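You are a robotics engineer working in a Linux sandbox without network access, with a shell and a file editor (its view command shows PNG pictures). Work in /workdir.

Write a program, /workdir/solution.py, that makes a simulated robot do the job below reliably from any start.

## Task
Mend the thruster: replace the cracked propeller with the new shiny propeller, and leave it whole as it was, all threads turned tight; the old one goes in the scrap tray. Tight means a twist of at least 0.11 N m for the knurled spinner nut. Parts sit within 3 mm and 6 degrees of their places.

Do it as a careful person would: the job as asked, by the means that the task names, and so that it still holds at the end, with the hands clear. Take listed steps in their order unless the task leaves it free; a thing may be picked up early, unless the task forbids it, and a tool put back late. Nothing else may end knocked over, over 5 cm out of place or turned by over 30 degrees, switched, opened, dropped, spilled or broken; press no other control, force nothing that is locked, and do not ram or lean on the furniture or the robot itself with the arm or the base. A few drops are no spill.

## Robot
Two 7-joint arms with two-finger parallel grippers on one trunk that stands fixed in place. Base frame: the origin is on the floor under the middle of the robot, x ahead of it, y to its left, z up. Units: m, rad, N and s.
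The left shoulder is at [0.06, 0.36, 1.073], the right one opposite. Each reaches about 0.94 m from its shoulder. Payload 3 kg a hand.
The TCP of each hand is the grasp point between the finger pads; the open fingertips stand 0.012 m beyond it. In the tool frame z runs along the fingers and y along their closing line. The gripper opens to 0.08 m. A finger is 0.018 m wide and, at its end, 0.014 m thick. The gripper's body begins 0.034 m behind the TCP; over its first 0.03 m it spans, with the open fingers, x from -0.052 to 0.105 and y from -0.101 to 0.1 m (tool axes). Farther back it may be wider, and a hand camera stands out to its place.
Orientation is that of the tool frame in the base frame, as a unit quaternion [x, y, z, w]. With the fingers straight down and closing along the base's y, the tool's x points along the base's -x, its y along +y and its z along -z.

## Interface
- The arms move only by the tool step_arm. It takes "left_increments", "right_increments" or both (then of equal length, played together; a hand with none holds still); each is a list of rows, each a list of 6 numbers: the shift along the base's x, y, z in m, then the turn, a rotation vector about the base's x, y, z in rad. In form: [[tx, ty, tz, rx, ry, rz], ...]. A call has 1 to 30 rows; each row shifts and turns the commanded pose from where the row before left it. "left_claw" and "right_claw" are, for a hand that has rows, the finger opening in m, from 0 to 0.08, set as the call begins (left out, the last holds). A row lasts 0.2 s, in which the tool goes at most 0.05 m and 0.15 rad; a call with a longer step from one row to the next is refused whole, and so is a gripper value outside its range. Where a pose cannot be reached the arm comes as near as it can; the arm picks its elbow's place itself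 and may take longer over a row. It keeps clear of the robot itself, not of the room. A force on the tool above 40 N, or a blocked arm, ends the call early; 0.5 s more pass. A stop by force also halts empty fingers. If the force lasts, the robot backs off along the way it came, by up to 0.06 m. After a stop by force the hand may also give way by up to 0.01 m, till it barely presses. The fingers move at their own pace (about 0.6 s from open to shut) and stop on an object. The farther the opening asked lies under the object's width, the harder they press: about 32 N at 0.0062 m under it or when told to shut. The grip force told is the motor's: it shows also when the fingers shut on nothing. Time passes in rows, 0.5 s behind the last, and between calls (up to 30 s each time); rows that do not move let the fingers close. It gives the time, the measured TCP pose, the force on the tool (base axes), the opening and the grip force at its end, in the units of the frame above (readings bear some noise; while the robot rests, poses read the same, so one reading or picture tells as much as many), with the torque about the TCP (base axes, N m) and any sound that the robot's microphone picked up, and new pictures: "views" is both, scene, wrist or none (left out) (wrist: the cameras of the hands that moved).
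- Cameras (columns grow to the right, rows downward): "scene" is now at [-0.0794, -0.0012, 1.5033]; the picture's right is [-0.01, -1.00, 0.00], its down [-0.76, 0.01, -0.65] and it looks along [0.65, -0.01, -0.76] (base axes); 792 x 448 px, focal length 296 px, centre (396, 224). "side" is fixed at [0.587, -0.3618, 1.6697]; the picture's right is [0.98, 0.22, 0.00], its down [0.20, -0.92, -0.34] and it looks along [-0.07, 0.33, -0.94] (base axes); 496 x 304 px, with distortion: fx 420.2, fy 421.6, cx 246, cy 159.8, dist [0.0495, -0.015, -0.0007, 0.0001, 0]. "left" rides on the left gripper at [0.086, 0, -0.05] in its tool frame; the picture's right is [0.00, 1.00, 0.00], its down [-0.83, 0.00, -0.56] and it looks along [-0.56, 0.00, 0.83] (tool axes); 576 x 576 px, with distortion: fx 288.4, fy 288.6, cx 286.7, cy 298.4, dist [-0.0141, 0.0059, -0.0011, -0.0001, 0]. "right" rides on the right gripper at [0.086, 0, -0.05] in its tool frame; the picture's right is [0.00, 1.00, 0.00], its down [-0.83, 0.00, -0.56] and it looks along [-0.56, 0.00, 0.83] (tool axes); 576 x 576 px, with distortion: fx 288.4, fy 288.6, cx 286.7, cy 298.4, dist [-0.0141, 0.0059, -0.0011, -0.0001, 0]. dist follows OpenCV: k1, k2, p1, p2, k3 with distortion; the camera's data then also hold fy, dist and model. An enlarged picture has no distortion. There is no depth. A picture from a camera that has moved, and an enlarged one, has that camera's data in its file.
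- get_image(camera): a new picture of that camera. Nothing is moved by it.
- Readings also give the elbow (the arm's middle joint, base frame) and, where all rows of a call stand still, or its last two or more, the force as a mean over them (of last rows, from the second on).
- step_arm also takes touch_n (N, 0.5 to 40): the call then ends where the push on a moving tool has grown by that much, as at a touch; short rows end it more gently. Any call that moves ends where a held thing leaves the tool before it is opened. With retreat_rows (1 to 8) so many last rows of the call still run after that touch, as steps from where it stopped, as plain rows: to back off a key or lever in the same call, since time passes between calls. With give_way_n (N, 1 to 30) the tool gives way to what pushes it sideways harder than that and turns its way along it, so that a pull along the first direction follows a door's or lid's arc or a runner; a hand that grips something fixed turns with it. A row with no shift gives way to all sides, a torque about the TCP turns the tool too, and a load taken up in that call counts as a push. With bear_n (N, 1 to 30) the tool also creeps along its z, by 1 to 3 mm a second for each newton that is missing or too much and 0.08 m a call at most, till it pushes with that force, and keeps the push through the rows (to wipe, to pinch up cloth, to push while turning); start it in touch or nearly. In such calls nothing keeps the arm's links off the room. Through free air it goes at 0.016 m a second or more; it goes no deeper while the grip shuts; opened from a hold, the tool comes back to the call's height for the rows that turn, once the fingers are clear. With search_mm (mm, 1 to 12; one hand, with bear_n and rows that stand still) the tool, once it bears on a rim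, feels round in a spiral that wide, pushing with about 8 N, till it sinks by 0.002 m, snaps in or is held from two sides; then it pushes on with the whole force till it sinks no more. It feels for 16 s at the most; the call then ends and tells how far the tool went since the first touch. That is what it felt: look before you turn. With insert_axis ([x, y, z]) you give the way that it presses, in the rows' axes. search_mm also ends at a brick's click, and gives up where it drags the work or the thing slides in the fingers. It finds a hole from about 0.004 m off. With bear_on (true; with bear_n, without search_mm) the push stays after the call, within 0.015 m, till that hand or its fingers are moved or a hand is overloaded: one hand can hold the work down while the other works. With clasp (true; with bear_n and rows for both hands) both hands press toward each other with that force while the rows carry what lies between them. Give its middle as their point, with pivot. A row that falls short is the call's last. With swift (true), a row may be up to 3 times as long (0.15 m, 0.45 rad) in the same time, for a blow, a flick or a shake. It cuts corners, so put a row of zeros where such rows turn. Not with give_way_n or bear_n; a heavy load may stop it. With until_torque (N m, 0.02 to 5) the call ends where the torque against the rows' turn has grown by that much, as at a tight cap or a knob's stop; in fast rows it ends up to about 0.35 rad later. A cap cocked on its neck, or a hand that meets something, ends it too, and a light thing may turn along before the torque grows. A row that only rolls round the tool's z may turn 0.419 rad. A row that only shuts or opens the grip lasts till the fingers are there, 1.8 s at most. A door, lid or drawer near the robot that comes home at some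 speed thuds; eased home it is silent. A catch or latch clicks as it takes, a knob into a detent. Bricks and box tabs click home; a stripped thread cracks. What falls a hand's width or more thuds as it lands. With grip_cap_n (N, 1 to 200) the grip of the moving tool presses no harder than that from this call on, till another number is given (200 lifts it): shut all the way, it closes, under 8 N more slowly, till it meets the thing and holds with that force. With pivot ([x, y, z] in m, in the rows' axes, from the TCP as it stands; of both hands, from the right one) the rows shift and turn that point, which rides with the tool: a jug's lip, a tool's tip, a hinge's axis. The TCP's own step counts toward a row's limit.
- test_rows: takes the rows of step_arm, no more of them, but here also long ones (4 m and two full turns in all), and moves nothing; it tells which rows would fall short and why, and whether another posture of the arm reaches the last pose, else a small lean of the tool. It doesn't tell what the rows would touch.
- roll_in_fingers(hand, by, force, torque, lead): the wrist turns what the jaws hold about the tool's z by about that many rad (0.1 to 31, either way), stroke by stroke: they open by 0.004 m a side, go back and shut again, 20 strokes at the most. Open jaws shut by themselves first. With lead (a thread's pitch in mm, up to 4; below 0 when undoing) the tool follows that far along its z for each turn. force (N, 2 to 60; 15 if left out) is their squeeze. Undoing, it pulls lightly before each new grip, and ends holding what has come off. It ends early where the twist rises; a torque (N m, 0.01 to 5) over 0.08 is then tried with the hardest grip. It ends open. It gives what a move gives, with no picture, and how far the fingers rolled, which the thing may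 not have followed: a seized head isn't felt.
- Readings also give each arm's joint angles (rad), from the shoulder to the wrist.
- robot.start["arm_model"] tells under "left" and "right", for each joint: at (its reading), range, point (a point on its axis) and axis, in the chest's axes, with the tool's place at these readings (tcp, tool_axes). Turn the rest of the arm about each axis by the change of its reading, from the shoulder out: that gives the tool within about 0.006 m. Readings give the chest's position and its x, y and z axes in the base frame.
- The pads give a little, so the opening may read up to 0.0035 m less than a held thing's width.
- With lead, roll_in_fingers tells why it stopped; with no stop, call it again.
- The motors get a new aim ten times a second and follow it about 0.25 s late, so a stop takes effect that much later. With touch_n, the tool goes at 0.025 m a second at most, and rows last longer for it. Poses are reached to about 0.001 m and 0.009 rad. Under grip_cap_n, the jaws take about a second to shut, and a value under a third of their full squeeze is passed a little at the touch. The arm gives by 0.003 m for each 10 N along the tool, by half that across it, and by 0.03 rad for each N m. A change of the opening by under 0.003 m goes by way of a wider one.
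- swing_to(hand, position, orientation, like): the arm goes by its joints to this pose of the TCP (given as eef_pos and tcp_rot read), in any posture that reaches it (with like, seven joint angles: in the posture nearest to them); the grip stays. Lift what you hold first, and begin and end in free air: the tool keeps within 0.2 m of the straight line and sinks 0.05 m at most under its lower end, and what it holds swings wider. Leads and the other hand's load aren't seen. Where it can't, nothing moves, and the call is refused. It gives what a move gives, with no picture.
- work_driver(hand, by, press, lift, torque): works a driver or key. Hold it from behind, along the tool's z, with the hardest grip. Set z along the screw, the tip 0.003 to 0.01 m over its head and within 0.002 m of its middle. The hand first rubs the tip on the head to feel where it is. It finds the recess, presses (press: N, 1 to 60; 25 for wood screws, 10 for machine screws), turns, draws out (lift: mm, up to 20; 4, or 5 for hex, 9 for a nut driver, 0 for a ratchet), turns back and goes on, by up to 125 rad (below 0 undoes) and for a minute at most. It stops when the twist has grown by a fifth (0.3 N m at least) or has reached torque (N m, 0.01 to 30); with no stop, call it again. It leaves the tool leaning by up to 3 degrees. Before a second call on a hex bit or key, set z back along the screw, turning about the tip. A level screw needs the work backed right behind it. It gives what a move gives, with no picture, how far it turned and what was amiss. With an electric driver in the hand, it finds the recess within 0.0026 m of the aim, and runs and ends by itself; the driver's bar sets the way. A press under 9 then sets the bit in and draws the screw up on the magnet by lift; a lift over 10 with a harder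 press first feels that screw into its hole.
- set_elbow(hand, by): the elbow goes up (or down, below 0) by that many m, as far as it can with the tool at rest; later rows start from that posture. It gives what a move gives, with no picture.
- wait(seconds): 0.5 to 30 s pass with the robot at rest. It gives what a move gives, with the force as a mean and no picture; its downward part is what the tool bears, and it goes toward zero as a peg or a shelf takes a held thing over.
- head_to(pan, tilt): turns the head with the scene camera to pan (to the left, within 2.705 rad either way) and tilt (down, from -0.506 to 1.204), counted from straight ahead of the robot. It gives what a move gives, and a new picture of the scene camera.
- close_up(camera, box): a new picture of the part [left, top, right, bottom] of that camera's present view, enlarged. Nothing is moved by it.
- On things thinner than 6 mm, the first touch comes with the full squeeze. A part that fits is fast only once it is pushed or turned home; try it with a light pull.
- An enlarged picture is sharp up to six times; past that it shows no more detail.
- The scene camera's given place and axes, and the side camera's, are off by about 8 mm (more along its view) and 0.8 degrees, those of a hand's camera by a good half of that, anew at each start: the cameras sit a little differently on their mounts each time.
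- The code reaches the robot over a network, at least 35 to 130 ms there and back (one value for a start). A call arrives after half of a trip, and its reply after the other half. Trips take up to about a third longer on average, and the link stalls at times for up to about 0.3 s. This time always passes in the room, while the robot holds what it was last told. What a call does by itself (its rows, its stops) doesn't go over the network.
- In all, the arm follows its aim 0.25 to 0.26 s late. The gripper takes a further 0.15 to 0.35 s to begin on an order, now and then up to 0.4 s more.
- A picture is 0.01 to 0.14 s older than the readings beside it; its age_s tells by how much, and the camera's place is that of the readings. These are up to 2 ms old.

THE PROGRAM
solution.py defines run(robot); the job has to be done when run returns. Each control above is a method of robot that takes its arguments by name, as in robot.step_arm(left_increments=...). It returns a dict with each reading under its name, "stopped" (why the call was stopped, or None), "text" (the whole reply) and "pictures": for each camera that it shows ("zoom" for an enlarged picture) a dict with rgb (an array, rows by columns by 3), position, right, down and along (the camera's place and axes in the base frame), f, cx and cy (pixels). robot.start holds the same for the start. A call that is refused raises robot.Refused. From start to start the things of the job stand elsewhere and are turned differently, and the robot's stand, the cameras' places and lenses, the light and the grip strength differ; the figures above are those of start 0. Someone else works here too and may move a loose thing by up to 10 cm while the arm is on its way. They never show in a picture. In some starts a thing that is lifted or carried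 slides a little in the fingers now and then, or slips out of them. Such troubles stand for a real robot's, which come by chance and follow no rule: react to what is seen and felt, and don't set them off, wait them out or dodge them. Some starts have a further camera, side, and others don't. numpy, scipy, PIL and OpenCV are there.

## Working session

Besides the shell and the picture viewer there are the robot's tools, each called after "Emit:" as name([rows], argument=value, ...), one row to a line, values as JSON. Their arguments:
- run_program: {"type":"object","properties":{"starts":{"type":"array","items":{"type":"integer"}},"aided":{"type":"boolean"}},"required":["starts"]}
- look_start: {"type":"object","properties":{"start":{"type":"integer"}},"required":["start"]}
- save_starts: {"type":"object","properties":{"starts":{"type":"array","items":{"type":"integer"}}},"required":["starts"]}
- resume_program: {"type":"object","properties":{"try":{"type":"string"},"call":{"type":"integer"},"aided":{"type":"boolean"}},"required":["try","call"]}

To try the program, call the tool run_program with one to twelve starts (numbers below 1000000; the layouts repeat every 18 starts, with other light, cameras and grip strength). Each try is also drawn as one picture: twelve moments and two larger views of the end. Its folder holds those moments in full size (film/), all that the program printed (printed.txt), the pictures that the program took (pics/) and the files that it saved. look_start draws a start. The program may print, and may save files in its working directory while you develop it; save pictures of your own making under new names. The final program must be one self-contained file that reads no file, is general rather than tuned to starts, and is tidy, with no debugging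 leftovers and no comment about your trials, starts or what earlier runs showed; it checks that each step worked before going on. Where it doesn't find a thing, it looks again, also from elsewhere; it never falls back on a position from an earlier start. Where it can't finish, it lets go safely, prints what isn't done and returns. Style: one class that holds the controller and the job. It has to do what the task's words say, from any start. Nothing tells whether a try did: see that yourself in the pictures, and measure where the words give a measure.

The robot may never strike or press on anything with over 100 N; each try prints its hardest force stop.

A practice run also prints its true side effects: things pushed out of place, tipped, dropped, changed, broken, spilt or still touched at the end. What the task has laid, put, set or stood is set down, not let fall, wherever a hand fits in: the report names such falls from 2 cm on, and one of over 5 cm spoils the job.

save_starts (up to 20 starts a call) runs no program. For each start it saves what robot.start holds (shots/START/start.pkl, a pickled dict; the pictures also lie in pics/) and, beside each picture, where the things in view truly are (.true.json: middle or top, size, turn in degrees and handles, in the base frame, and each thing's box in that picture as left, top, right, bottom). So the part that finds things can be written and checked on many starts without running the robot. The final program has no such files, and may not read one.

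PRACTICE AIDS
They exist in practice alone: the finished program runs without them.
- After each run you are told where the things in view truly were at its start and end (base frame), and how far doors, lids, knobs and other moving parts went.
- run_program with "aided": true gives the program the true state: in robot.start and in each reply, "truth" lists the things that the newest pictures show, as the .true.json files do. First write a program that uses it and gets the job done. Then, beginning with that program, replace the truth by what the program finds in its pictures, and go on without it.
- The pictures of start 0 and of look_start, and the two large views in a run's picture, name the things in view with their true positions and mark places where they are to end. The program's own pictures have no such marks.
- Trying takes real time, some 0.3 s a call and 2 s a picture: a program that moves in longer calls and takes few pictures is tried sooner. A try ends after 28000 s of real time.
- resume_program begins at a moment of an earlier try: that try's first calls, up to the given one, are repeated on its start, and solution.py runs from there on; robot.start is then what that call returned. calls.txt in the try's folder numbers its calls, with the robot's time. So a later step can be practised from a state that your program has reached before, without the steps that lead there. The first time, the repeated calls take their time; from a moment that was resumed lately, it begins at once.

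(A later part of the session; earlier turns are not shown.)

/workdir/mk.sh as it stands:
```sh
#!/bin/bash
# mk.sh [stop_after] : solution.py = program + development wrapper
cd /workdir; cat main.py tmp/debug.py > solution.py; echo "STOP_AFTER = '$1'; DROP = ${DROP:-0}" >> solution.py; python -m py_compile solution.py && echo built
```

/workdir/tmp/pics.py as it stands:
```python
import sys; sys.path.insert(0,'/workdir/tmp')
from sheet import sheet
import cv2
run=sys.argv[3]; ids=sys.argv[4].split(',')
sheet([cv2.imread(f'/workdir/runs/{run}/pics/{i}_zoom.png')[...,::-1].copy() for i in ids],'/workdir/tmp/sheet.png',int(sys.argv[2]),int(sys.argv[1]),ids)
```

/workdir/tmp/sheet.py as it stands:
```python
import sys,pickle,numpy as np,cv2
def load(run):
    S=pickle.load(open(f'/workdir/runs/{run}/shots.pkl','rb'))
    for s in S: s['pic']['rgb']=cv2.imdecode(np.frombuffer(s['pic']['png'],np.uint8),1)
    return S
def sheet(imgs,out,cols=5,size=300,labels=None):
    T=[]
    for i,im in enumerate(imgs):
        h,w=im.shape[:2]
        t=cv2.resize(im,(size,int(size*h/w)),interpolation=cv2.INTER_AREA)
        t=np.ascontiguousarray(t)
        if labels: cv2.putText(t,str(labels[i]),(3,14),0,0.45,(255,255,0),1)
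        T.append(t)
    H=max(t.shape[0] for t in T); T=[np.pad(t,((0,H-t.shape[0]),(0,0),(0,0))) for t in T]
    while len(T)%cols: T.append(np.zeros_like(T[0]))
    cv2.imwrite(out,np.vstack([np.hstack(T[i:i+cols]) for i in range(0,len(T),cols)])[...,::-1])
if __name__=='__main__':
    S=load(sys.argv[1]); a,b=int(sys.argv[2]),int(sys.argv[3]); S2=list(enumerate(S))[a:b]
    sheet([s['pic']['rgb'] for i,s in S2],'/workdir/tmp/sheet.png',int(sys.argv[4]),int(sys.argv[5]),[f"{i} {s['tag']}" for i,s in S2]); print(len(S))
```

```bash
cd /workdir; grep -E "APPROACH|TROUBLE|DROP|TIP|UPR|GRIP" runs/035_start68/log.txt | cut -c1-150; awk 'length>125' main.py | cut -c1-80
```

```text
 295.8 UPR(0s) nut [0, 1] 0.51 [ 0.7314 -0.0014  0.7456] tilt 7 yaw -0 err [0.1 3.2 5.5] dyaw -0 ttilt 94
 295.8 TIP(1s) nut [0, 1] 0.98 [0.7348 0.0049 0.7512] tilt 92 yaw 171 err [-0.8  0.5 -0.3] dyaw 0 ttilt 94
 299.8 TIP(1s) nut [0, 1, 2] 0.99 [0.7347 0.0047 0.7519] tilt 93 yaw -36 err [-0.9  0.3  0.4] dyaw -0 ttilt 94
 306.6 UPR(0s) nut [3, 4] 0.53 [ 0.7318 -0.0011  0.7455] tilt 10 yaw -0 err [0.1 3.1 5.3] dyaw -0 ttilt 94
 306.6 TIP(1s) nut [3, 4] 0.98 [0.7349 0.0049 0.7514] tilt 93 yaw -6 err [-0.6  0.5 -0.1] dyaw 0 ttilt 94
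 310.6 TIP(1s) nut [3, 4, 5] 0.98 [0.7349 0.0047 0.7517] tilt 93 yaw -35 err [-0.8  0.3  0.2] dyaw 0 ttilt 94
 310.6 APPROACH nut tilt 93 yaw 180 lean 0 open 36 ROUGH
 314.4 UPR(0s) guard [6] 0.86 [ 0.5684 -0.0482  0.7405] tilt 0 yaw 46 err [-0.6 -0.2  1. ] dyaw -10 ttilt 0
 314.4 UPR(0s) new [6] 0.21 [ 0.579  -0.0686  0.7405] tilt 0 yaw -1 err [-122.6   43.5    0.5] dyaw -35 ttilt 0
 329.4 GRIP nut [ 3.9 -6.4  9.5] [-0.52  0.85  0.06]
 335.0 GRIP nut [ 6.7 -6.4  7.5] [-0.51  0.85  0.09]
```

```bash
cd /workdir; cp main.py solution.py; cp main.py tmp/main_v036.py; python -m py_compile solution.py && python -m pyflakes solution.py 2>&1 | head -5; grep -n -E "open\(|pickle|truth" solution.py
```

```text
python3.13: No module named pyflakes
```

Emit:
run_program(starts=[2012,2013,2014,2015,2016,2017,2018,2019,2020,2021,2022,2023])

```text
start 2012: the program ran to its end; ended at 499 s after 356 calls; force stops 0; side effects: none; picture: runs/036_start2012/film.png
truly, at the start (base frame, m): shiny propeller middle [0.702, -0.117, 0.753], turned -85.0 degrees; knurled spinner nut middle [0.672, 0.035, 0.825], turned -45.0 degrees; duct guard middle [0.672, 0.035, 0.823], turned -45.0 degrees; cracked propeller middle [0.676, 0.031, 0.801], turned -45.0 degrees; scrap tray top [0.523, 0.083, 0.744], turned -12.0 degrees; thruster leaflet middle [0.779, 0.168, 0.873], turned -42.0 degrees; scrap tray middle [0.523, 0.083, 0.752], turned -12.0 degrees
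truly, at the end (base frame, m): shiny propeller middle [0.676, 0.031, 0.801], turned -45.0 degrees; knurled spinner nut middle [0.672, 0.035, 0.825], turned -145.0 degrees; duct guard middle [0.672, 0.035, 0.823], turned -44.0 degrees; cracked propeller middle [0.527, 0.079, 0.757], turned -35.0 degrees; scrap tray top [0.523, 0.082, 0.744], turned -12.0 degrees; scrap tray middle [0.523, 0.082, 0.752], turned -12.0 degrees; thruster leaflet middle [0.779, 0.168, 0.873], turned -42.0 degrees
The thruster is mended.

start 2013: the program ran to its end; ended at 482 s after 350 calls; force stops 0; side effects: none; picture: runs/036_start2013/film.png
truly, at the start (base frame, m): shiny propeller middle [0.541, -0.085, 0.753], turned -123.0 degrees; knurled spinner nut middle [0.636, 0.0, 0.825], turned -45.0 degrees; duct guard middle [0.636, 0.0, 0.823], turned -45.0 degrees; cracked propeller middle [0.641, -0.004, 0.801], turned -45.0 degrees; scrap tray top [0.453, 0.034, 0.744], turned -33.0 degrees; thruster leaflet middle [0.78, 0.115, 0.873], turned -45.0 degrees
truly, at the end (base frame, m): shiny propeller middle [0.631, -0.001, 0.801], turned -165.0 degrees; knurled spinner nut middle [0.636, 0.0, 0.825], turned -115.0 degrees; duct guard middle [0.636, 0.0, 0.823], turned -45.0 degrees; cracked propeller middle [0.456, 0.03, 0.757], turned -45.0 degrees; scrap tray top [0.453, 0.034, 0.744], turned -33.0 degrees; scrap tray middle [0.453, 0.034, 0.752], turned -33.0 degrees; thruster leaflet middle [0.78, 0.115, 0.873], turned -45.0 degrees
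The thruster is mended.

start 2014: the program ran to its end; ended at 575 s after 444 calls; force stops 0; side effects: none; picture: runs/036_start2014/film.png
truly, at the start (base frame, m): shiny propeller middle [0.756, -0.181, 0.753], turned -25.0 degrees; knurled spinner nut middle [0.707, 0.0, 0.825], turned -45.0 degrees; duct guard middle [0.707, 0.0, 0.823], turned -45.0 degrees; cracked propeller middle [0.711, -0.004, 0.801], turned -45.0 degrees; scrap tray top [0.529, 0.023, 0.744], turned -55.0 degrees; thruster leaflet middle [0.81, 0.145, 0.873], turned -47.0 degrees; scrap tray middle [0.529, 0.023, 0.752], turned -55.0 degrees
truly, at the end (base frame, m): shiny propeller middle [0.711, -0.004, 0.801], turned -46.0 degrees; knurled spinner nut middle [0.707, 0.0, 0.825], turned -164.0 degrees; duct guard middle [0.707, 0.0, 0.823], turned -47.0 degrees; cracked propeller middle [0.535, 0.017, 0.757], turned -47.0 degrees; scrap tray top [0.529, 0.023, 0.744], turned -55.0 degrees; scrap tray middle [0.529, 0.023, 0.752], turned -55.0 degrees; thruster leaflet middle [0.81, 0.145, 0.873], turned -47.0 degrees
Trouble: the nut does not go onto the shaft
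The thruster is mended.

start 2015: the program ran to its end; ended at 679 s after 478 calls; force stops 0; side effects: none; picture: runs/036_start2015/film.png
truly, at the start (base frame, m): shiny propeller middle [0.583, -0.143, 0.753], turned 15.0 degrees; knurled spinner nut middle [0.636, 0.0, 0.825], turned -45.0 degrees; duct guard middle [0.636, 0.0, 0.823], turned -45.0 degrees; cracked propeller middle [0.641, -0.004, 0.801], turned -45.0 degrees; scrap tray top [0.478, 0.064, 0.744], turned -33.0 degrees; thruster leaflet middle [0.79, 0.098, 0.873], turned -46.0 degrees; scrap tray middle [0.478, 0.064, 0.752], turned -33.0 degrees
truly, at the end (base frame, m): shiny propeller middle [0.64, -0.004, 0.801], turned -43.0 degrees; knurled spinner nut middle [0.636, 0.0, 0.825], turned -95.0 degrees; duct guard middle [0.636, 0.0, 0.823], turned -47.0 degrees; cracked propeller middle [0.481, 0.061, 0.757], turned -48.0 degrees; scrap tray top [0.478, 0.064, 0.744], turned -33.0 degrees; scrap tray middle [0.478, 0.064, 0.752], turned -33.0 degrees; thruster leaflet middle [0.79, 0.098, 0.873], turned -46.0 degrees
Trouble: the cracked propeller slipped out of the fingers
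Trouble: the guard slipped out of the fingers
The thruster is mended.

start 2016: the program ran to its end; ended at 483 s after 354 calls; force stops 0; side effects: none; picture: runs/036_start2016/film.png
truly, at the start (base frame, m): shiny propeller middle [0.722, -0.217, 0.753], turned 78.0 degrees; knurled spinner nut middle [0.636, 0.0, 0.825], turned -45.0 degrees; duct guard middle [0.636, 0.0, 0.823], turned -45.0 degrees; cracked propeller middle [0.641, -0.004, 0.801], turned -45.0 degrees; scrap tray top [0.462, 0.014, 0.744], turned -35.0 degrees; thruster leaflet middle [0.747, 0.131, 0.873], turned -43.0 degrees; scrap tray middle [0.462, 0.014, 0.752], turned -35.0 degrees
truly, at the end (base frame, m): shiny propeller middle [0.638, 0.006, 0.801], turned 75.0 degrees; knurled spinner nut middle [0.636, 0.0, 0.825], turned -129.0 degrees; duct guard middle [0.636, 0.0, 0.823], turned -47.0 degrees; cracked propeller middle [0.466, 0.009, 0.757], turned -46.0 degrees; scrap tray top [0.462, 0.014, 0.744], turned -35.0 degrees; scrap tray middle [0.462, 0.014, 0.752], turned -35.0 degrees; thruster leaflet middle [0.747, 0.131, 0.873], turned -43.0 degrees
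The thruster is mended.

start 2017: the program ran to its end; ended at 493 s after 352 calls; force stops 0; side effects: none; picture: runs/036_start2017/film.png
truly, at the start (base frame, m): shiny propeller middle [0.716, -0.241, 0.753], turned 150.0 degrees; knurled spinner nut middle [0.566, -0.071, 0.825], turned -45.0 degrees; duct guard middle [0.566, -0.071, 0.823], turned -45.0 degrees; cracked propeller middle [0.57, -0.075, 0.801], turned -45.0 degrees; scrap tray top [0.421, -0.027, 0.744], turned -16.0 degrees; thruster leaflet middle [0.679, 0.068, 0.873], turned -46.0 degrees; scrap tray middle [0.421, -0.027, 0.752], turned -16.0 degrees
truly, at the end (base frame, m): shiny propeller middle [0.56, -0.072, 0.801], turned -165.0 degrees; knurled spinner nut middle [0.566, -0.071, 0.825], turned -61.0 degrees; duct guard middle [0.566, -0.071, 0.823], turned -48.0 degrees; cracked propeller middle [0.425, -0.031, 0.757], turned -47.0 degrees; scrap tray top [0.421, -0.027, 0.744], turned -16.0 degrees; scrap tray middle [0.421, -0.027, 0.752], turned -16.0 degrees; thruster leaflet middle [0.679, 0.068, 0.873], turned -46.0 degrees
The thruster is mended.

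start 2018: the program ran to its end; ended at 945 s after 660 calls; force stops 0; side effects: none; picture: runs/036_start2018/film.png
truly, at the start (base frame, m): shiny propeller middle [0.713, -0.246, 0.753], turned 89.0 degrees; knurled spinner nut middle [0.672, -0.035, 0.825], turned -45.0 degrees; duct guard middle [0.672, -0.035, 0.823], turned -45.0 degrees; cracked propeller middle [0.676, -0.039, 0.801], turned -45.0 degrees; scrap tray top [0.525, 0.059, 0.744], turned -53.0 degrees; scrap tray middle [0.525, 0.059, 0.752], turned -53.0 degrees; thruster leaflet middle [0.803, 0.078, 0.873], turned -46.0 degrees
truly, at the end (base frame, m): shiny propeller middle [0.673, -0.029, 0.801], turned 74.0 degrees; knurled spinner nut middle [0.672, -0.035, 0.825], turned 124.0 degrees; duct guard middle [0.672, -0.035, 0.823], turned -46.0 degrees; cracked propeller middle [0.529, 0.055, 0.757], turned -45.0 degrees; scrap tray top [0.525, 0.059, 0.744], turned -53.0 degrees; scrap tray middle [0.525, 0.059, 0.752], turned -53.0 degrees; thruster leaflet middle [0.803, 0.078, 0.873], turned -46.0 degrees
Trouble: the nut does not come off
Trouble: the nut does not come off
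The thruster is mended.

start 2019: the program ran to its end; ended at 492 s after 355 calls; force stops 0; side effects: none; picture: runs/036_start2019/film.png
truly, at the start (base frame, m): shiny propeller middle [0.742, -0.102, 0.753], turned -133.0 degrees; knurled spinner nut middle [0.636, 0.0, 0.825], turned -45.0 degrees; duct guard middle [0.636, 0.0, 0.823], turned -45.0 degrees; cracked propeller middle [0.641, -0.004, 0.801], turned -45.0 degrees; scrap tray top [0.512, 0.104, 0.744], turned -66.0 degrees; thruster leaflet middle [0.759, 0.123, 0.873], turned -45.0 degrees; scrap tray middle [0.512, 0.104, 0.752], turned -66.0 degrees
truly, at the end (base frame, m): shiny propeller middle [0.63, -0.001, 0.801], turned -165.0 degrees; knurled spinner nut middle [0.636, 0.0, 0.825], turned -73.0 degrees; duct guard middle [0.636, 0.0, 0.823], turned -45.0 degrees; cracked propeller middle [0.517, 0.1, 0.757], turned -45.0 degrees; scrap tray top [0.512, 0.105, 0.744], turned -66.0 degrees; scrap tray middle [0.512, 0.105, 0.752], turned -66.0 degrees; thruster leaflet middle [0.759, 0.123, 0.873], turned -45.0 degrees
The thruster is mended.

start 2020: the program ran to its end; ended at 469 s after 339 calls; force stops 0; side effects: none; picture: runs/036_start2020/film.png
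truly, at the start (base frame, m): shiny propeller middle [0.687, -0.192, 0.753], turned -89.0 degrees; knurled spinner nut middle [0.672, -0.035, 0.825], turned -45.0 degrees; duct guard middle [0.672, -0.035, 0.823], turned -45.0 degrees; cracked propeller middle [0.676, -0.039, 0.801], turned -45.0 degrees; scrap tray top [0.54, 0.051, 0.744], turned -37.0 degrees; thruster leaflet middle [0.795, 0.088, 0.873], turned -45.0 degrees; scrap tray middle [0.54, 0.051, 0.752], turned -37.0 degrees
truly, at the end (base frame, m): shiny propeller middle [0.676, -0.039, 0.801], turned -44.0 degrees; knurled spinner nut middle [0.672, -0.035, 0.825], turned -143.0 degrees; duct guard middle [0.672, -0.035, 0.823], turned -45.0 degrees; cracked propeller middle [0.545, 0.047, 0.757], turned -45.0 degrees; scrap tray top [0.54, 0.051, 0.744], turned -37.0 degrees; scrap tray middle [0.54, 0.051, 0.752], turned -37.0 degrees; thruster leaflet middle [0.795, 0.088, 0.873], turned -45.0 degrees
The thruster is mended.

start 2021: the program ran to its end; ended at 472 s after 342 calls; force stops 0; side effects: none; picture: runs/036_start2021/film.png
truly, at the start (base frame, m): shiny propeller middle [0.636, -0.273, 0.753], turned -148.0 degrees; knurled spinner nut middle [0.566, -0.071, 0.825], turned -45.0 degrees; duct guard middle [0.566, -0.071, 0.823], turned -45.0 degrees; cracked propeller middle [0.57, -0.075, 0.801], turned -45.0 degrees; scrap tray top [0.415, -0.046, 0.744], turned -16.0 degrees; thruster leaflet middle [0.68, 0.063, 0.873], turned -46.0 degrees
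truly, at the end (base frame, m): shiny propeller middle [0.56, -0.072, 0.801], turned -165.0 degrees; knurled spinner nut middle [0.566, -0.071, 0.825], turned -128.0 degrees; duct guard middle [0.566, -0.071, 0.823], turned -45.0 degrees; cracked propeller middle [0.419, -0.05, 0.757], turned -48.0 degrees; scrap tray top [0.415, -0.046, 0.744], turned -16.0 degrees; scrap tray middle [0.415, -0.046, 0.752], turned -16.0 degrees; thruster leaflet middle [0.68, 0.063, 0.873], turned -46.0 degrees
The thruster is mended.

start 2022: the program ran to its end; ended at 489 s after 352 calls; force stops 0; side effects: none; picture: runs/036_start2022/film.png
truly, at the start (base frame, m): shiny propeller middle [0.582, -0.11, 0.753], turned -25.0 degrees; knurled spinner nut middle [0.636, 0.0, 0.825], turned -45.0 degrees; duct guard middle [0.636, 0.0, 0.823], turned -45.0 degrees; cracked propeller middle [0.641, -0.004, 0.801], turned -45.0 degrees; scrap tray top [0.485, 0.049, 0.744], turned -50.0 degrees; thruster leaflet middle [0.76, 0.12, 0.873], turned -46.0 degrees; scrap tray middle [0.485, 0.049, 0.752], turned -50.0 degrees
truly, at the end (base frame, m): shiny propeller middle [0.641, -0.004, 0.801], turned -46.0 degrees; knurled spinner nut middle [0.636, 0.0, 0.825], turned -154.0 degrees; duct guard middle [0.636, 0.0, 0.823], turned -47.0 degrees; cracked propeller middle [0.489, 0.045, 0.757], turned -35.0 degrees; scrap tray top [0.485, 0.049, 0.744], turned -50.0 degrees; scrap tray middle [0.485, 0.049, 0.752], turned -50.0 degrees; thruster leaflet middle [0.76, 0.12, 0.873], turned -46.0 degrees
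The thruster is mended.

start 2023: the program ran to its end; ended at 474 s after 346 calls; force stops 0; side effects: none; picture: runs/036_start2023/film.png
truly, at the start (base frame, m): shiny propeller middle [0.714, -0.106, 0.753], turned 92.0 degrees; knurled spinner nut middle [0.636, 0.0, 0.825], turned -45.0 degrees; duct guard middle [0.636, 0.0, 0.823], turned -45.0 degrees; cracked propeller middle [0.641, -0.004, 0.801], turned -45.0 degrees; scrap tray top [0.5, 0.082, 0.744], turned -23.0 degrees; thruster leaflet middle [0.739, 0.138, 0.873], turned -43.0 degrees; scrap tray middle [0.5, 0.082, 0.752], turned -23.0 degrees
truly, at the end (base frame, m): shiny propeller middle [0.638, 0.006, 0.801], turned 75.0 degrees; knurled spinner nut middle [0.636, 0.0, 0.825], turned -149.0 degrees; duct guard middle [0.636, 0.0, 0.823], turned -45.0 degrees; cracked propeller middle [0.505, 0.077, 0.757], turned -34.0 degrees; scrap tray top [0.5, 0.082, 0.744], turned -23.0 degrees; scrap tray middle [0.5, 0.082, 0.752], turned -23.0 degrees; thruster leaflet middle [0.739, 0.138, 0.873], turned -43.0 degrees
The thruster is mended.
```

View /workdir/runs/036_start2018/film.png

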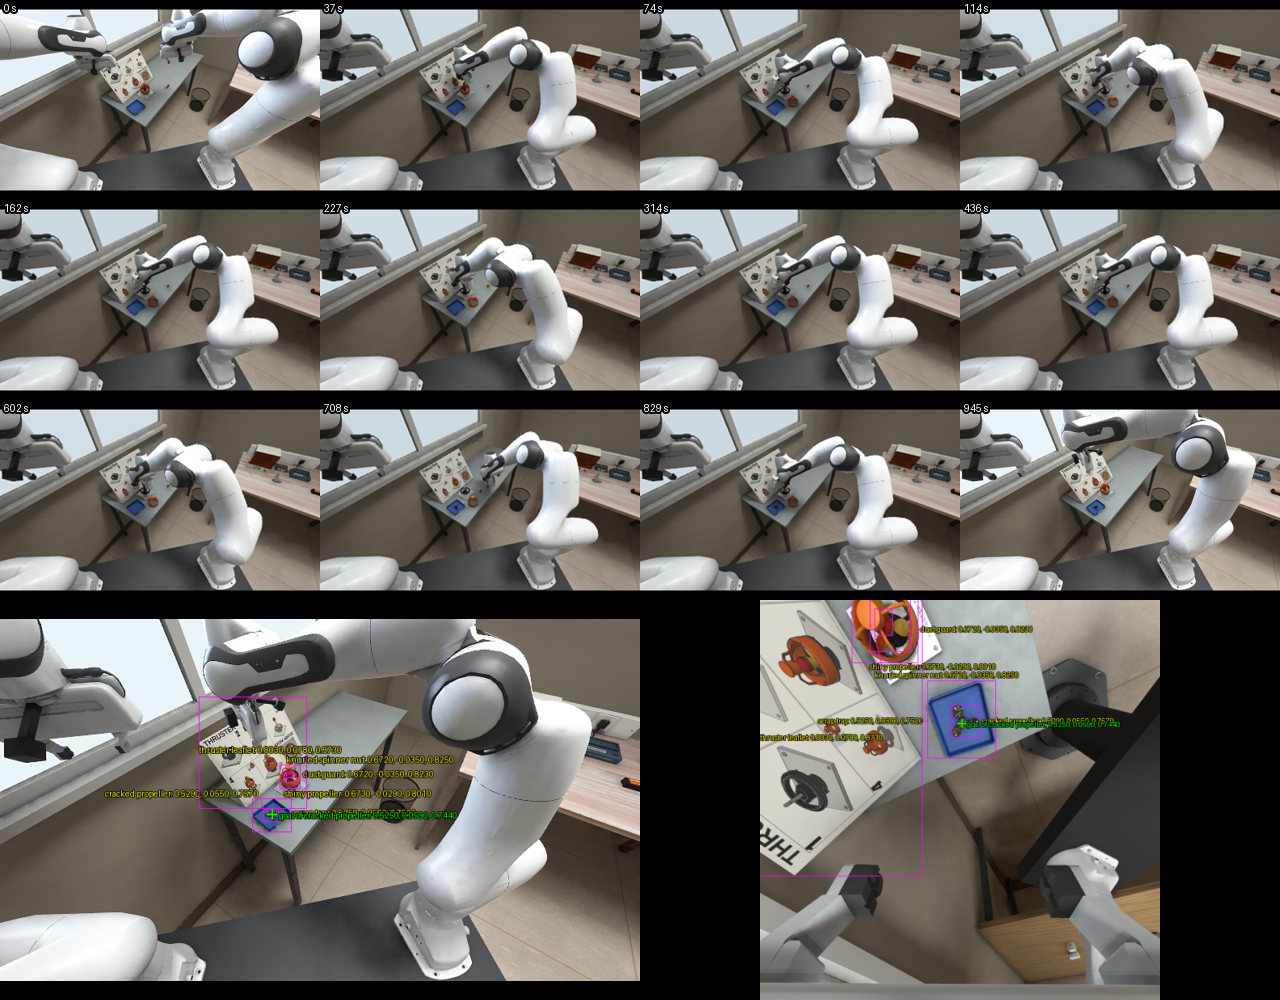

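```bash
cd /workdir; ls runs/036_start2018 runs/036_start2018/film; grep -n close_up runs/036_start2018/calls.txt | awk '{printf "%s@%s ", $1, $2}'; echo; ls runs/036_start2018/pics | grep png | tr '\n' ' '; echo; grep -n close_up runs/036_start2014/calls.txt | awk '{printf "%s@%s ", $1, $2}'
```

```text
runs/036_start2018:
calls.txt
film
film.png
pics
printed.txt
solution.py

runs/036_start2018/film:
00_0s.png
01_37s.png
02_74s.png
03_114s.png
04_162s.png
05_227s.png
06_314s.png
07_436s.png
08_602s.png
09_708s.png
10_829s.png
11_945s.png
1:1@0.1 2:2@0.2 3:3@0.8 8:8@6.6 11:11@9.1 14:14@14.2 17:17@18.1 20:20@22.1 23:23@26.0 29:29@35.9 40:40@48.6 41:41@48.8 415:415@630.6 416:416@630.8 424:424@643.1 427:427@646.6 430:430@650.3 432:432@653.0 446:446@669.7 447:447@669.9 455:455@682.1 458:458@685.6 461:461@687.7 464:464@691.2 467:467@697.8 470:470@701.3 472:472@703.4 475:475@709.4 478:478@713.0 486:486@721.6 499:499@734.4 506:506@741.0 509:509@744.5 511:511@746.5 514:514@753.2 517:517@756.9 527:527@766.4 540:540@776.9 592:592@867.3 613:613@888.1 616:616@892.4 618:618@894.3 621:621@898.3 624:624@902.0 633:633@910.8 640:640@919.9 650:650@930.9 653:653@934.5 656:656@936.6 659:659@940.1 
000_left.png 000_right.png 000_scene.png 000_side.png 001_zoom.png 002_zoom.png 003_zoom.png 009_zoom.png 012_zoom.png 016_zoom.png 019_zoom.png 023_zoom.png 027_zoom.png 034_zoom.png 048_zoom.png 049_zoom.png 463_zoom.png 464_zoom.png 473_zoom.png 476_zoom.png 479_zoom.png 481_zoom.png 495_zoom.png 496_zoom.png 505_zoom.png 508_zoom.png 511_zoom.png 514_zoom.png 517_zoom.png 520_zoom.png 522_zoom.png 526_zoom.png 529_zoom.png 537_zoom.png 550_zoom.png 557_zoom.png 560_zoom.png 563_zoom.png 566_zoom.png 569_zoom.png 579_zoom.png 592_zoom.png 646_zoom.png 668_zoom.png 671_zoom.png 673_zoom.png 676_zoom.png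 679_zoom.png 688_zoom.png 696_zoom.png 706_zoom.png 709_zoom.png 712_zoom.png 715_zoom.png 
1:1@0.1 2:2@0.2 3:3@0.8 8:8@7.9 11:11@10.2 14:14@15.3 17:17@19.1 20:20@23.1 23:23@27.0 29:29@36.7 40:40@49.1 41:41@49.3 119:119@170.3 120:120@170.5 128:128@183.2 131:131@186.7 134:134@189.5 136:136@190.8 150:150@207.7 151:151@207.8 159:159@219.7 162:162@223.2 165:165@225.2 168:168@228.6 171:171@234.1 174:174@237.6 176:176@239.6 179:179@245.7 182:182@249.3 191:191@257.8 205:205@276.3 212:212@283.1 215:215@286.6 217:217@290.4 220:220@297.1 223:223@300.7 230:230@307.9 241:241@321.3 246:246@324.9 258:258@338.2 263:263@342.0 276:276@356.5 281:281@361.1 282:282@361.2 291:291@374.1 294:294@377.8 296:296@380.4 299:299@387.1 302:302@390.7 312:312@400.0 318:318@404.9 376:376@498.4 399:399@520.1 402:402@523.6 404:404@525.4 407:407@529.5 410:410@533.1 417:417@540.4 424:424@549.4 434:434@560.9 437:437@564.3 440:440@566.4 443:443@569.9 
```

```bash
cd /workdir; ./mk.sh; python tmp/pics.py 380 4 036_start2014 $(ls runs/036_start2014/pics | grep zoom.png | sed 's/_zoom.png//' | sed -n '32,47p' | paste -sd,)
```

```text
built
```

View /workdir/tmp/sheet.png

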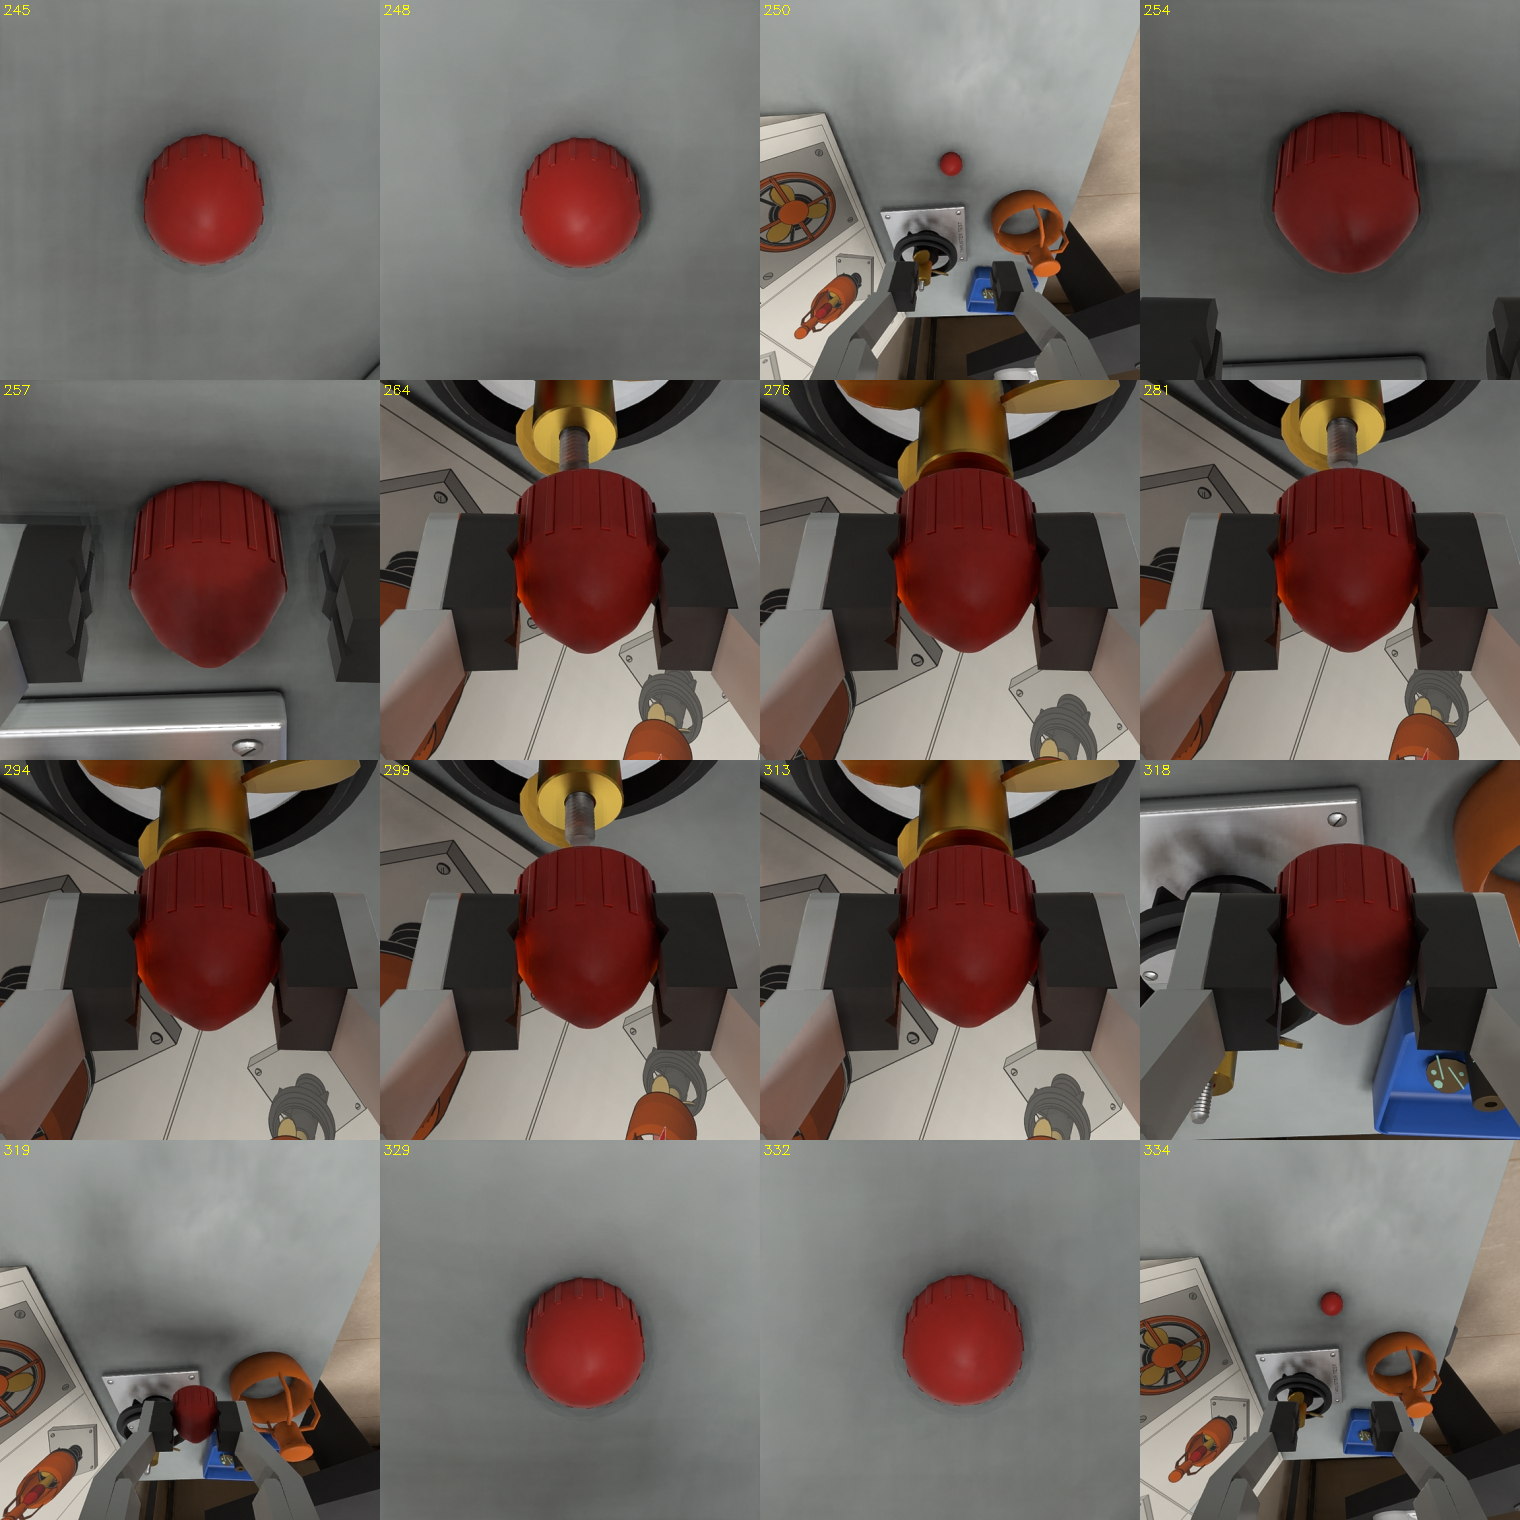

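Emit:
run_program(starts=[2018,2014], aided=true)

```text
start 2018: the program ran to its end; ended at 680 s after 485 calls; force stops 0; side effects: none; picture: runs/037_start2018/film.png
truly, at the start (base frame, m): shiny propeller middle [0.713, -0.246, 0.753], turned 89.0 degrees; knurled spinner nut middle [0.672, -0.035, 0.825], turned -45.0 degrees; duct guard middle [0.672, -0.035, 0.823], turned -45.0 degrees; cracked propeller middle [0.676, -0.039, 0.801], turned -45.0 degrees; scrap tray top [0.525, 0.059, 0.744], turned -53.0 degrees; scrap tray middle [0.525, 0.059, 0.752], turned -53.0 degrees; thruster leaflet middle [0.803, 0.078, 0.873], turned -46.0 degrees
truly, at the end (base frame, m): shiny propeller middle [0.674, -0.03, 0.801], turned 75.0 degrees; knurled spinner nut middle [0.672, -0.035, 0.825], turned -149.0 degrees; duct guard middle [0.672, -0.035, 0.823], turned 45.0 degrees; cracked propeller middle [0.528, 0.056, 0.757], turned -44.0 degrees; scrap tray top [0.526, 0.06, 0.744], turned -53.0 degrees; scrap tray middle [0.526, 0.06, 0.752], turned -53.0 degrees; thruster leaflet middle [0.803, 0.078, 0.873], turned -46.0 degrees
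Trouble: the guard slipped out of the fingers
Trouble: the guard did not come down on its place
Trouble while letting go: the guard did not come down on its place
Trouble while letting go: the guard did not come down on its place
The thruster is mended.

start 2014: the program ran to its end; ended at 527 s after 387 calls; force stops 0; side effects: none; picture: runs/037_start2014/film.png
truly, at the start (base frame, m): shiny propeller middle [0.756, -0.181, 0.753], turned -25.0 degrees; knurled spinner nut middle [0.707, 0.0, 0.825], turned -45.0 degrees; duct guard middle [0.707, 0.0, 0.823], turned -45.0 degrees; cracked propeller middle [0.711, -0.004, 0.801], turned -45.0 degrees; scrap tray top [0.529, 0.023, 0.744], turned -55.0 degrees; thruster leaflet middle [0.81, 0.145, 0.873], turned -47.0 degrees; scrap tray middle [0.529, 0.023, 0.752], turned -55.0 degrees
truly, at the end (base frame, m): shiny propeller middle [0.711, -0.004, 0.801], turned -45.0 degrees; knurled spinner nut middle [0.707, 0.0, 0.825], turned -139.0 degrees; duct guard middle [0.707, 0.0, 0.823], turned -46.0 degrees; cracked propeller middle [0.532, 0.017, 0.757], turned -67.0 degrees; scrap tray top [0.529, 0.023, 0.744], turned -55.0 degrees; scrap tray middle [0.529, 0.023, 0.752], turned -55.0 degrees; thruster leaflet middle [0.81, 0.145, 0.873], turned -47.0 degrees
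Trouble: the cracked propeller slipped out of the fingers
The thruster is mended.
```

```bash
cd /workdir; L=runs/037_start2018/log.txt; grep -n -E "STEP|TROUBLE|APPROACH|SPOT|TIGHT|GRIP" $L | cut -c1-170 | head -40; echo; sed -n 41,130p runs/036_start2018/calls.txt | awk '{printf "%s ", $2}'
```

```text
1:   0.0 STEP survey table None axis None
39:  32.6 STEP <lambda> table 0.7404 axis [ 0.67190248 -0.03471797  0.        ]
40:  32.6 APPROACH guard tilt 0 yaw 120 lean 0 open 40 proper
51:  47.5 GRIP guard [ 0.5  0.  80.7] [-0. -0. -1.]
52:  47.5 SPOT guard [ 0.546 -0.083  0.   ]
57:  52.1 GRIP guard [ 0.5 -0.  80.7] [-0.  0. -1.]
61:  58.6 TROUBLE the guard slipped out of the fingers
78: 100.5 APPROACH guard tilt 119 yaw 100 lean -20 open 60 ROUGH
88: 125.9 GRIP guard [61.6 27.2 -4.3] [-0.85 -0.48  0.2 ]
89: 125.9 SPOT guard [ 0.546 -0.083  0.   ]
98: 142.6 TROUBLE the guard did not come down on its place
99: 142.6 SPOT guard [ 0.622 -0.159  0.   ]
108: 151.4 SPOT guard [ 0.754 -0.135  0.   ]
146: 241.8 APPROACH guard tilt 0 yaw 80 lean 0 open 40 proper
154: 253.4 GRIP guard [-0.4 -0.  79.9] [ 0.  0. -1.]
155: 253.4 SPOT guard [ 0.69  -0.155  0.   ]
160: 257.6 GRIP guard [-0.4  0.  79.9] [ 0. -0. -1.]
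166: 265.1 STEP <lambda> table 0.7404 axis [ 0.67190248 -0.03471797  0.        ]
245: 373.9 SPOT nut [ 0.786 -0.235  0.   ]
250: 379.4 GRIP nut [-0.3  0.  14.6] [ 0. -0. -1.]
256: 387.6 STEP scrap_old_propeller table 0.7404 axis [ 0.67162201 -0.03496831  0.        ]
268: 399.4 APPROACH old tilt 0 yaw 50 lean 0 open 32 proper
278: 411.6 GRIP old [-0.1 -0.  26.8] [-0.  0. -1.]
283: 415.5 GRIP old [-0.1  0.  26.8] [-0. -0. -1.]
296: 436.3 STEP fit_new_propeller table 0.7404 axis [ 0.67162201 -0.03496831  0.        ]
300: 446.1 APPROACH new tilt 0 yaw 100 lean 0 open 32 proper
310: 460.7 GRIP new [ 0.   0.  27.5] [ 0. -0. -1.]
315: 465.1 GRIP new [ 0.   0.  27.5] [ 0. -0. -1.]
326: 475.6 GRIP new [ 0.   0.  27.5] [ 0. -0. -1.]
330: 478.6 STEP refit_nut table 0.7404 axis [ 0.67162201 -0.03496831  0.        ]
335: 485.9 APPROACH nut tilt 0 yaw 10 lean 0 open 38 proper
348: 503.0 GRIP nut [-0.3 -0.  13.5] [ 0.  0. -1.]
353: 507.6 GRIP nut [-0.3  0.  13.5] [ 0. -0. -1.]
435: 618.8 TIGHT True 5 5 9 19 17 25 27 grip 30.9
438: 620.7 STEP refit_guard table 0.7404 axis [ 0.67177285 -0.03506973  0.        ]
443: 627.9 APPROACH guard tilt 0 yaw 110 lean 0 open 40 proper
455: 642.2 GRIP guard [ 0.6  0.  79.9] [-0.01 -0.   -1.  ]
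460: 646.8 GRIP guard [ 0.8 -0.  85.4] [-0.01  0.   -1.  ]
467: 654.8 GRIP guard [ 0.8 -0.  85.4] [-0.01  0.   -1.  ]
475: 664.1 STEP <lambda> table 0.7404 axis [ 0.67177285 -0.03506973  0.        ]

48.8 49.6 55.2 56.1 57.1 58.1 60.0 60.7 63.8 66.2 66.9 67.7 68.5 69.2 70.2 74.1 75.3 78.4 79.1 80.3 84.1 85.2 88.4 89.2 89.9 90.7 91.4 92.6 96.6 97.7 100.7 101.9 105.8 106.9 107.7 108.8 112.0 112.8 113.5 114.7 118.7 119.8 120.5 121.7 124.6 125.4 126.2 126.9 127.7 128.9 132.6 133.8 134.6 135.8 138.9 139.7 140.8 144.8 145.9 146.7 147.7 150.6 151.4 152.2 152.9 153.7 154.9 158.6 160.8 161.5 163.1 164.1 167.2 168.0 168.8 169.5 170.3 171.5 175.4 176.7 177.5 179.1 182.0 182.8 183.6 184.7 188.6 189.8 190.6 192.2 
```

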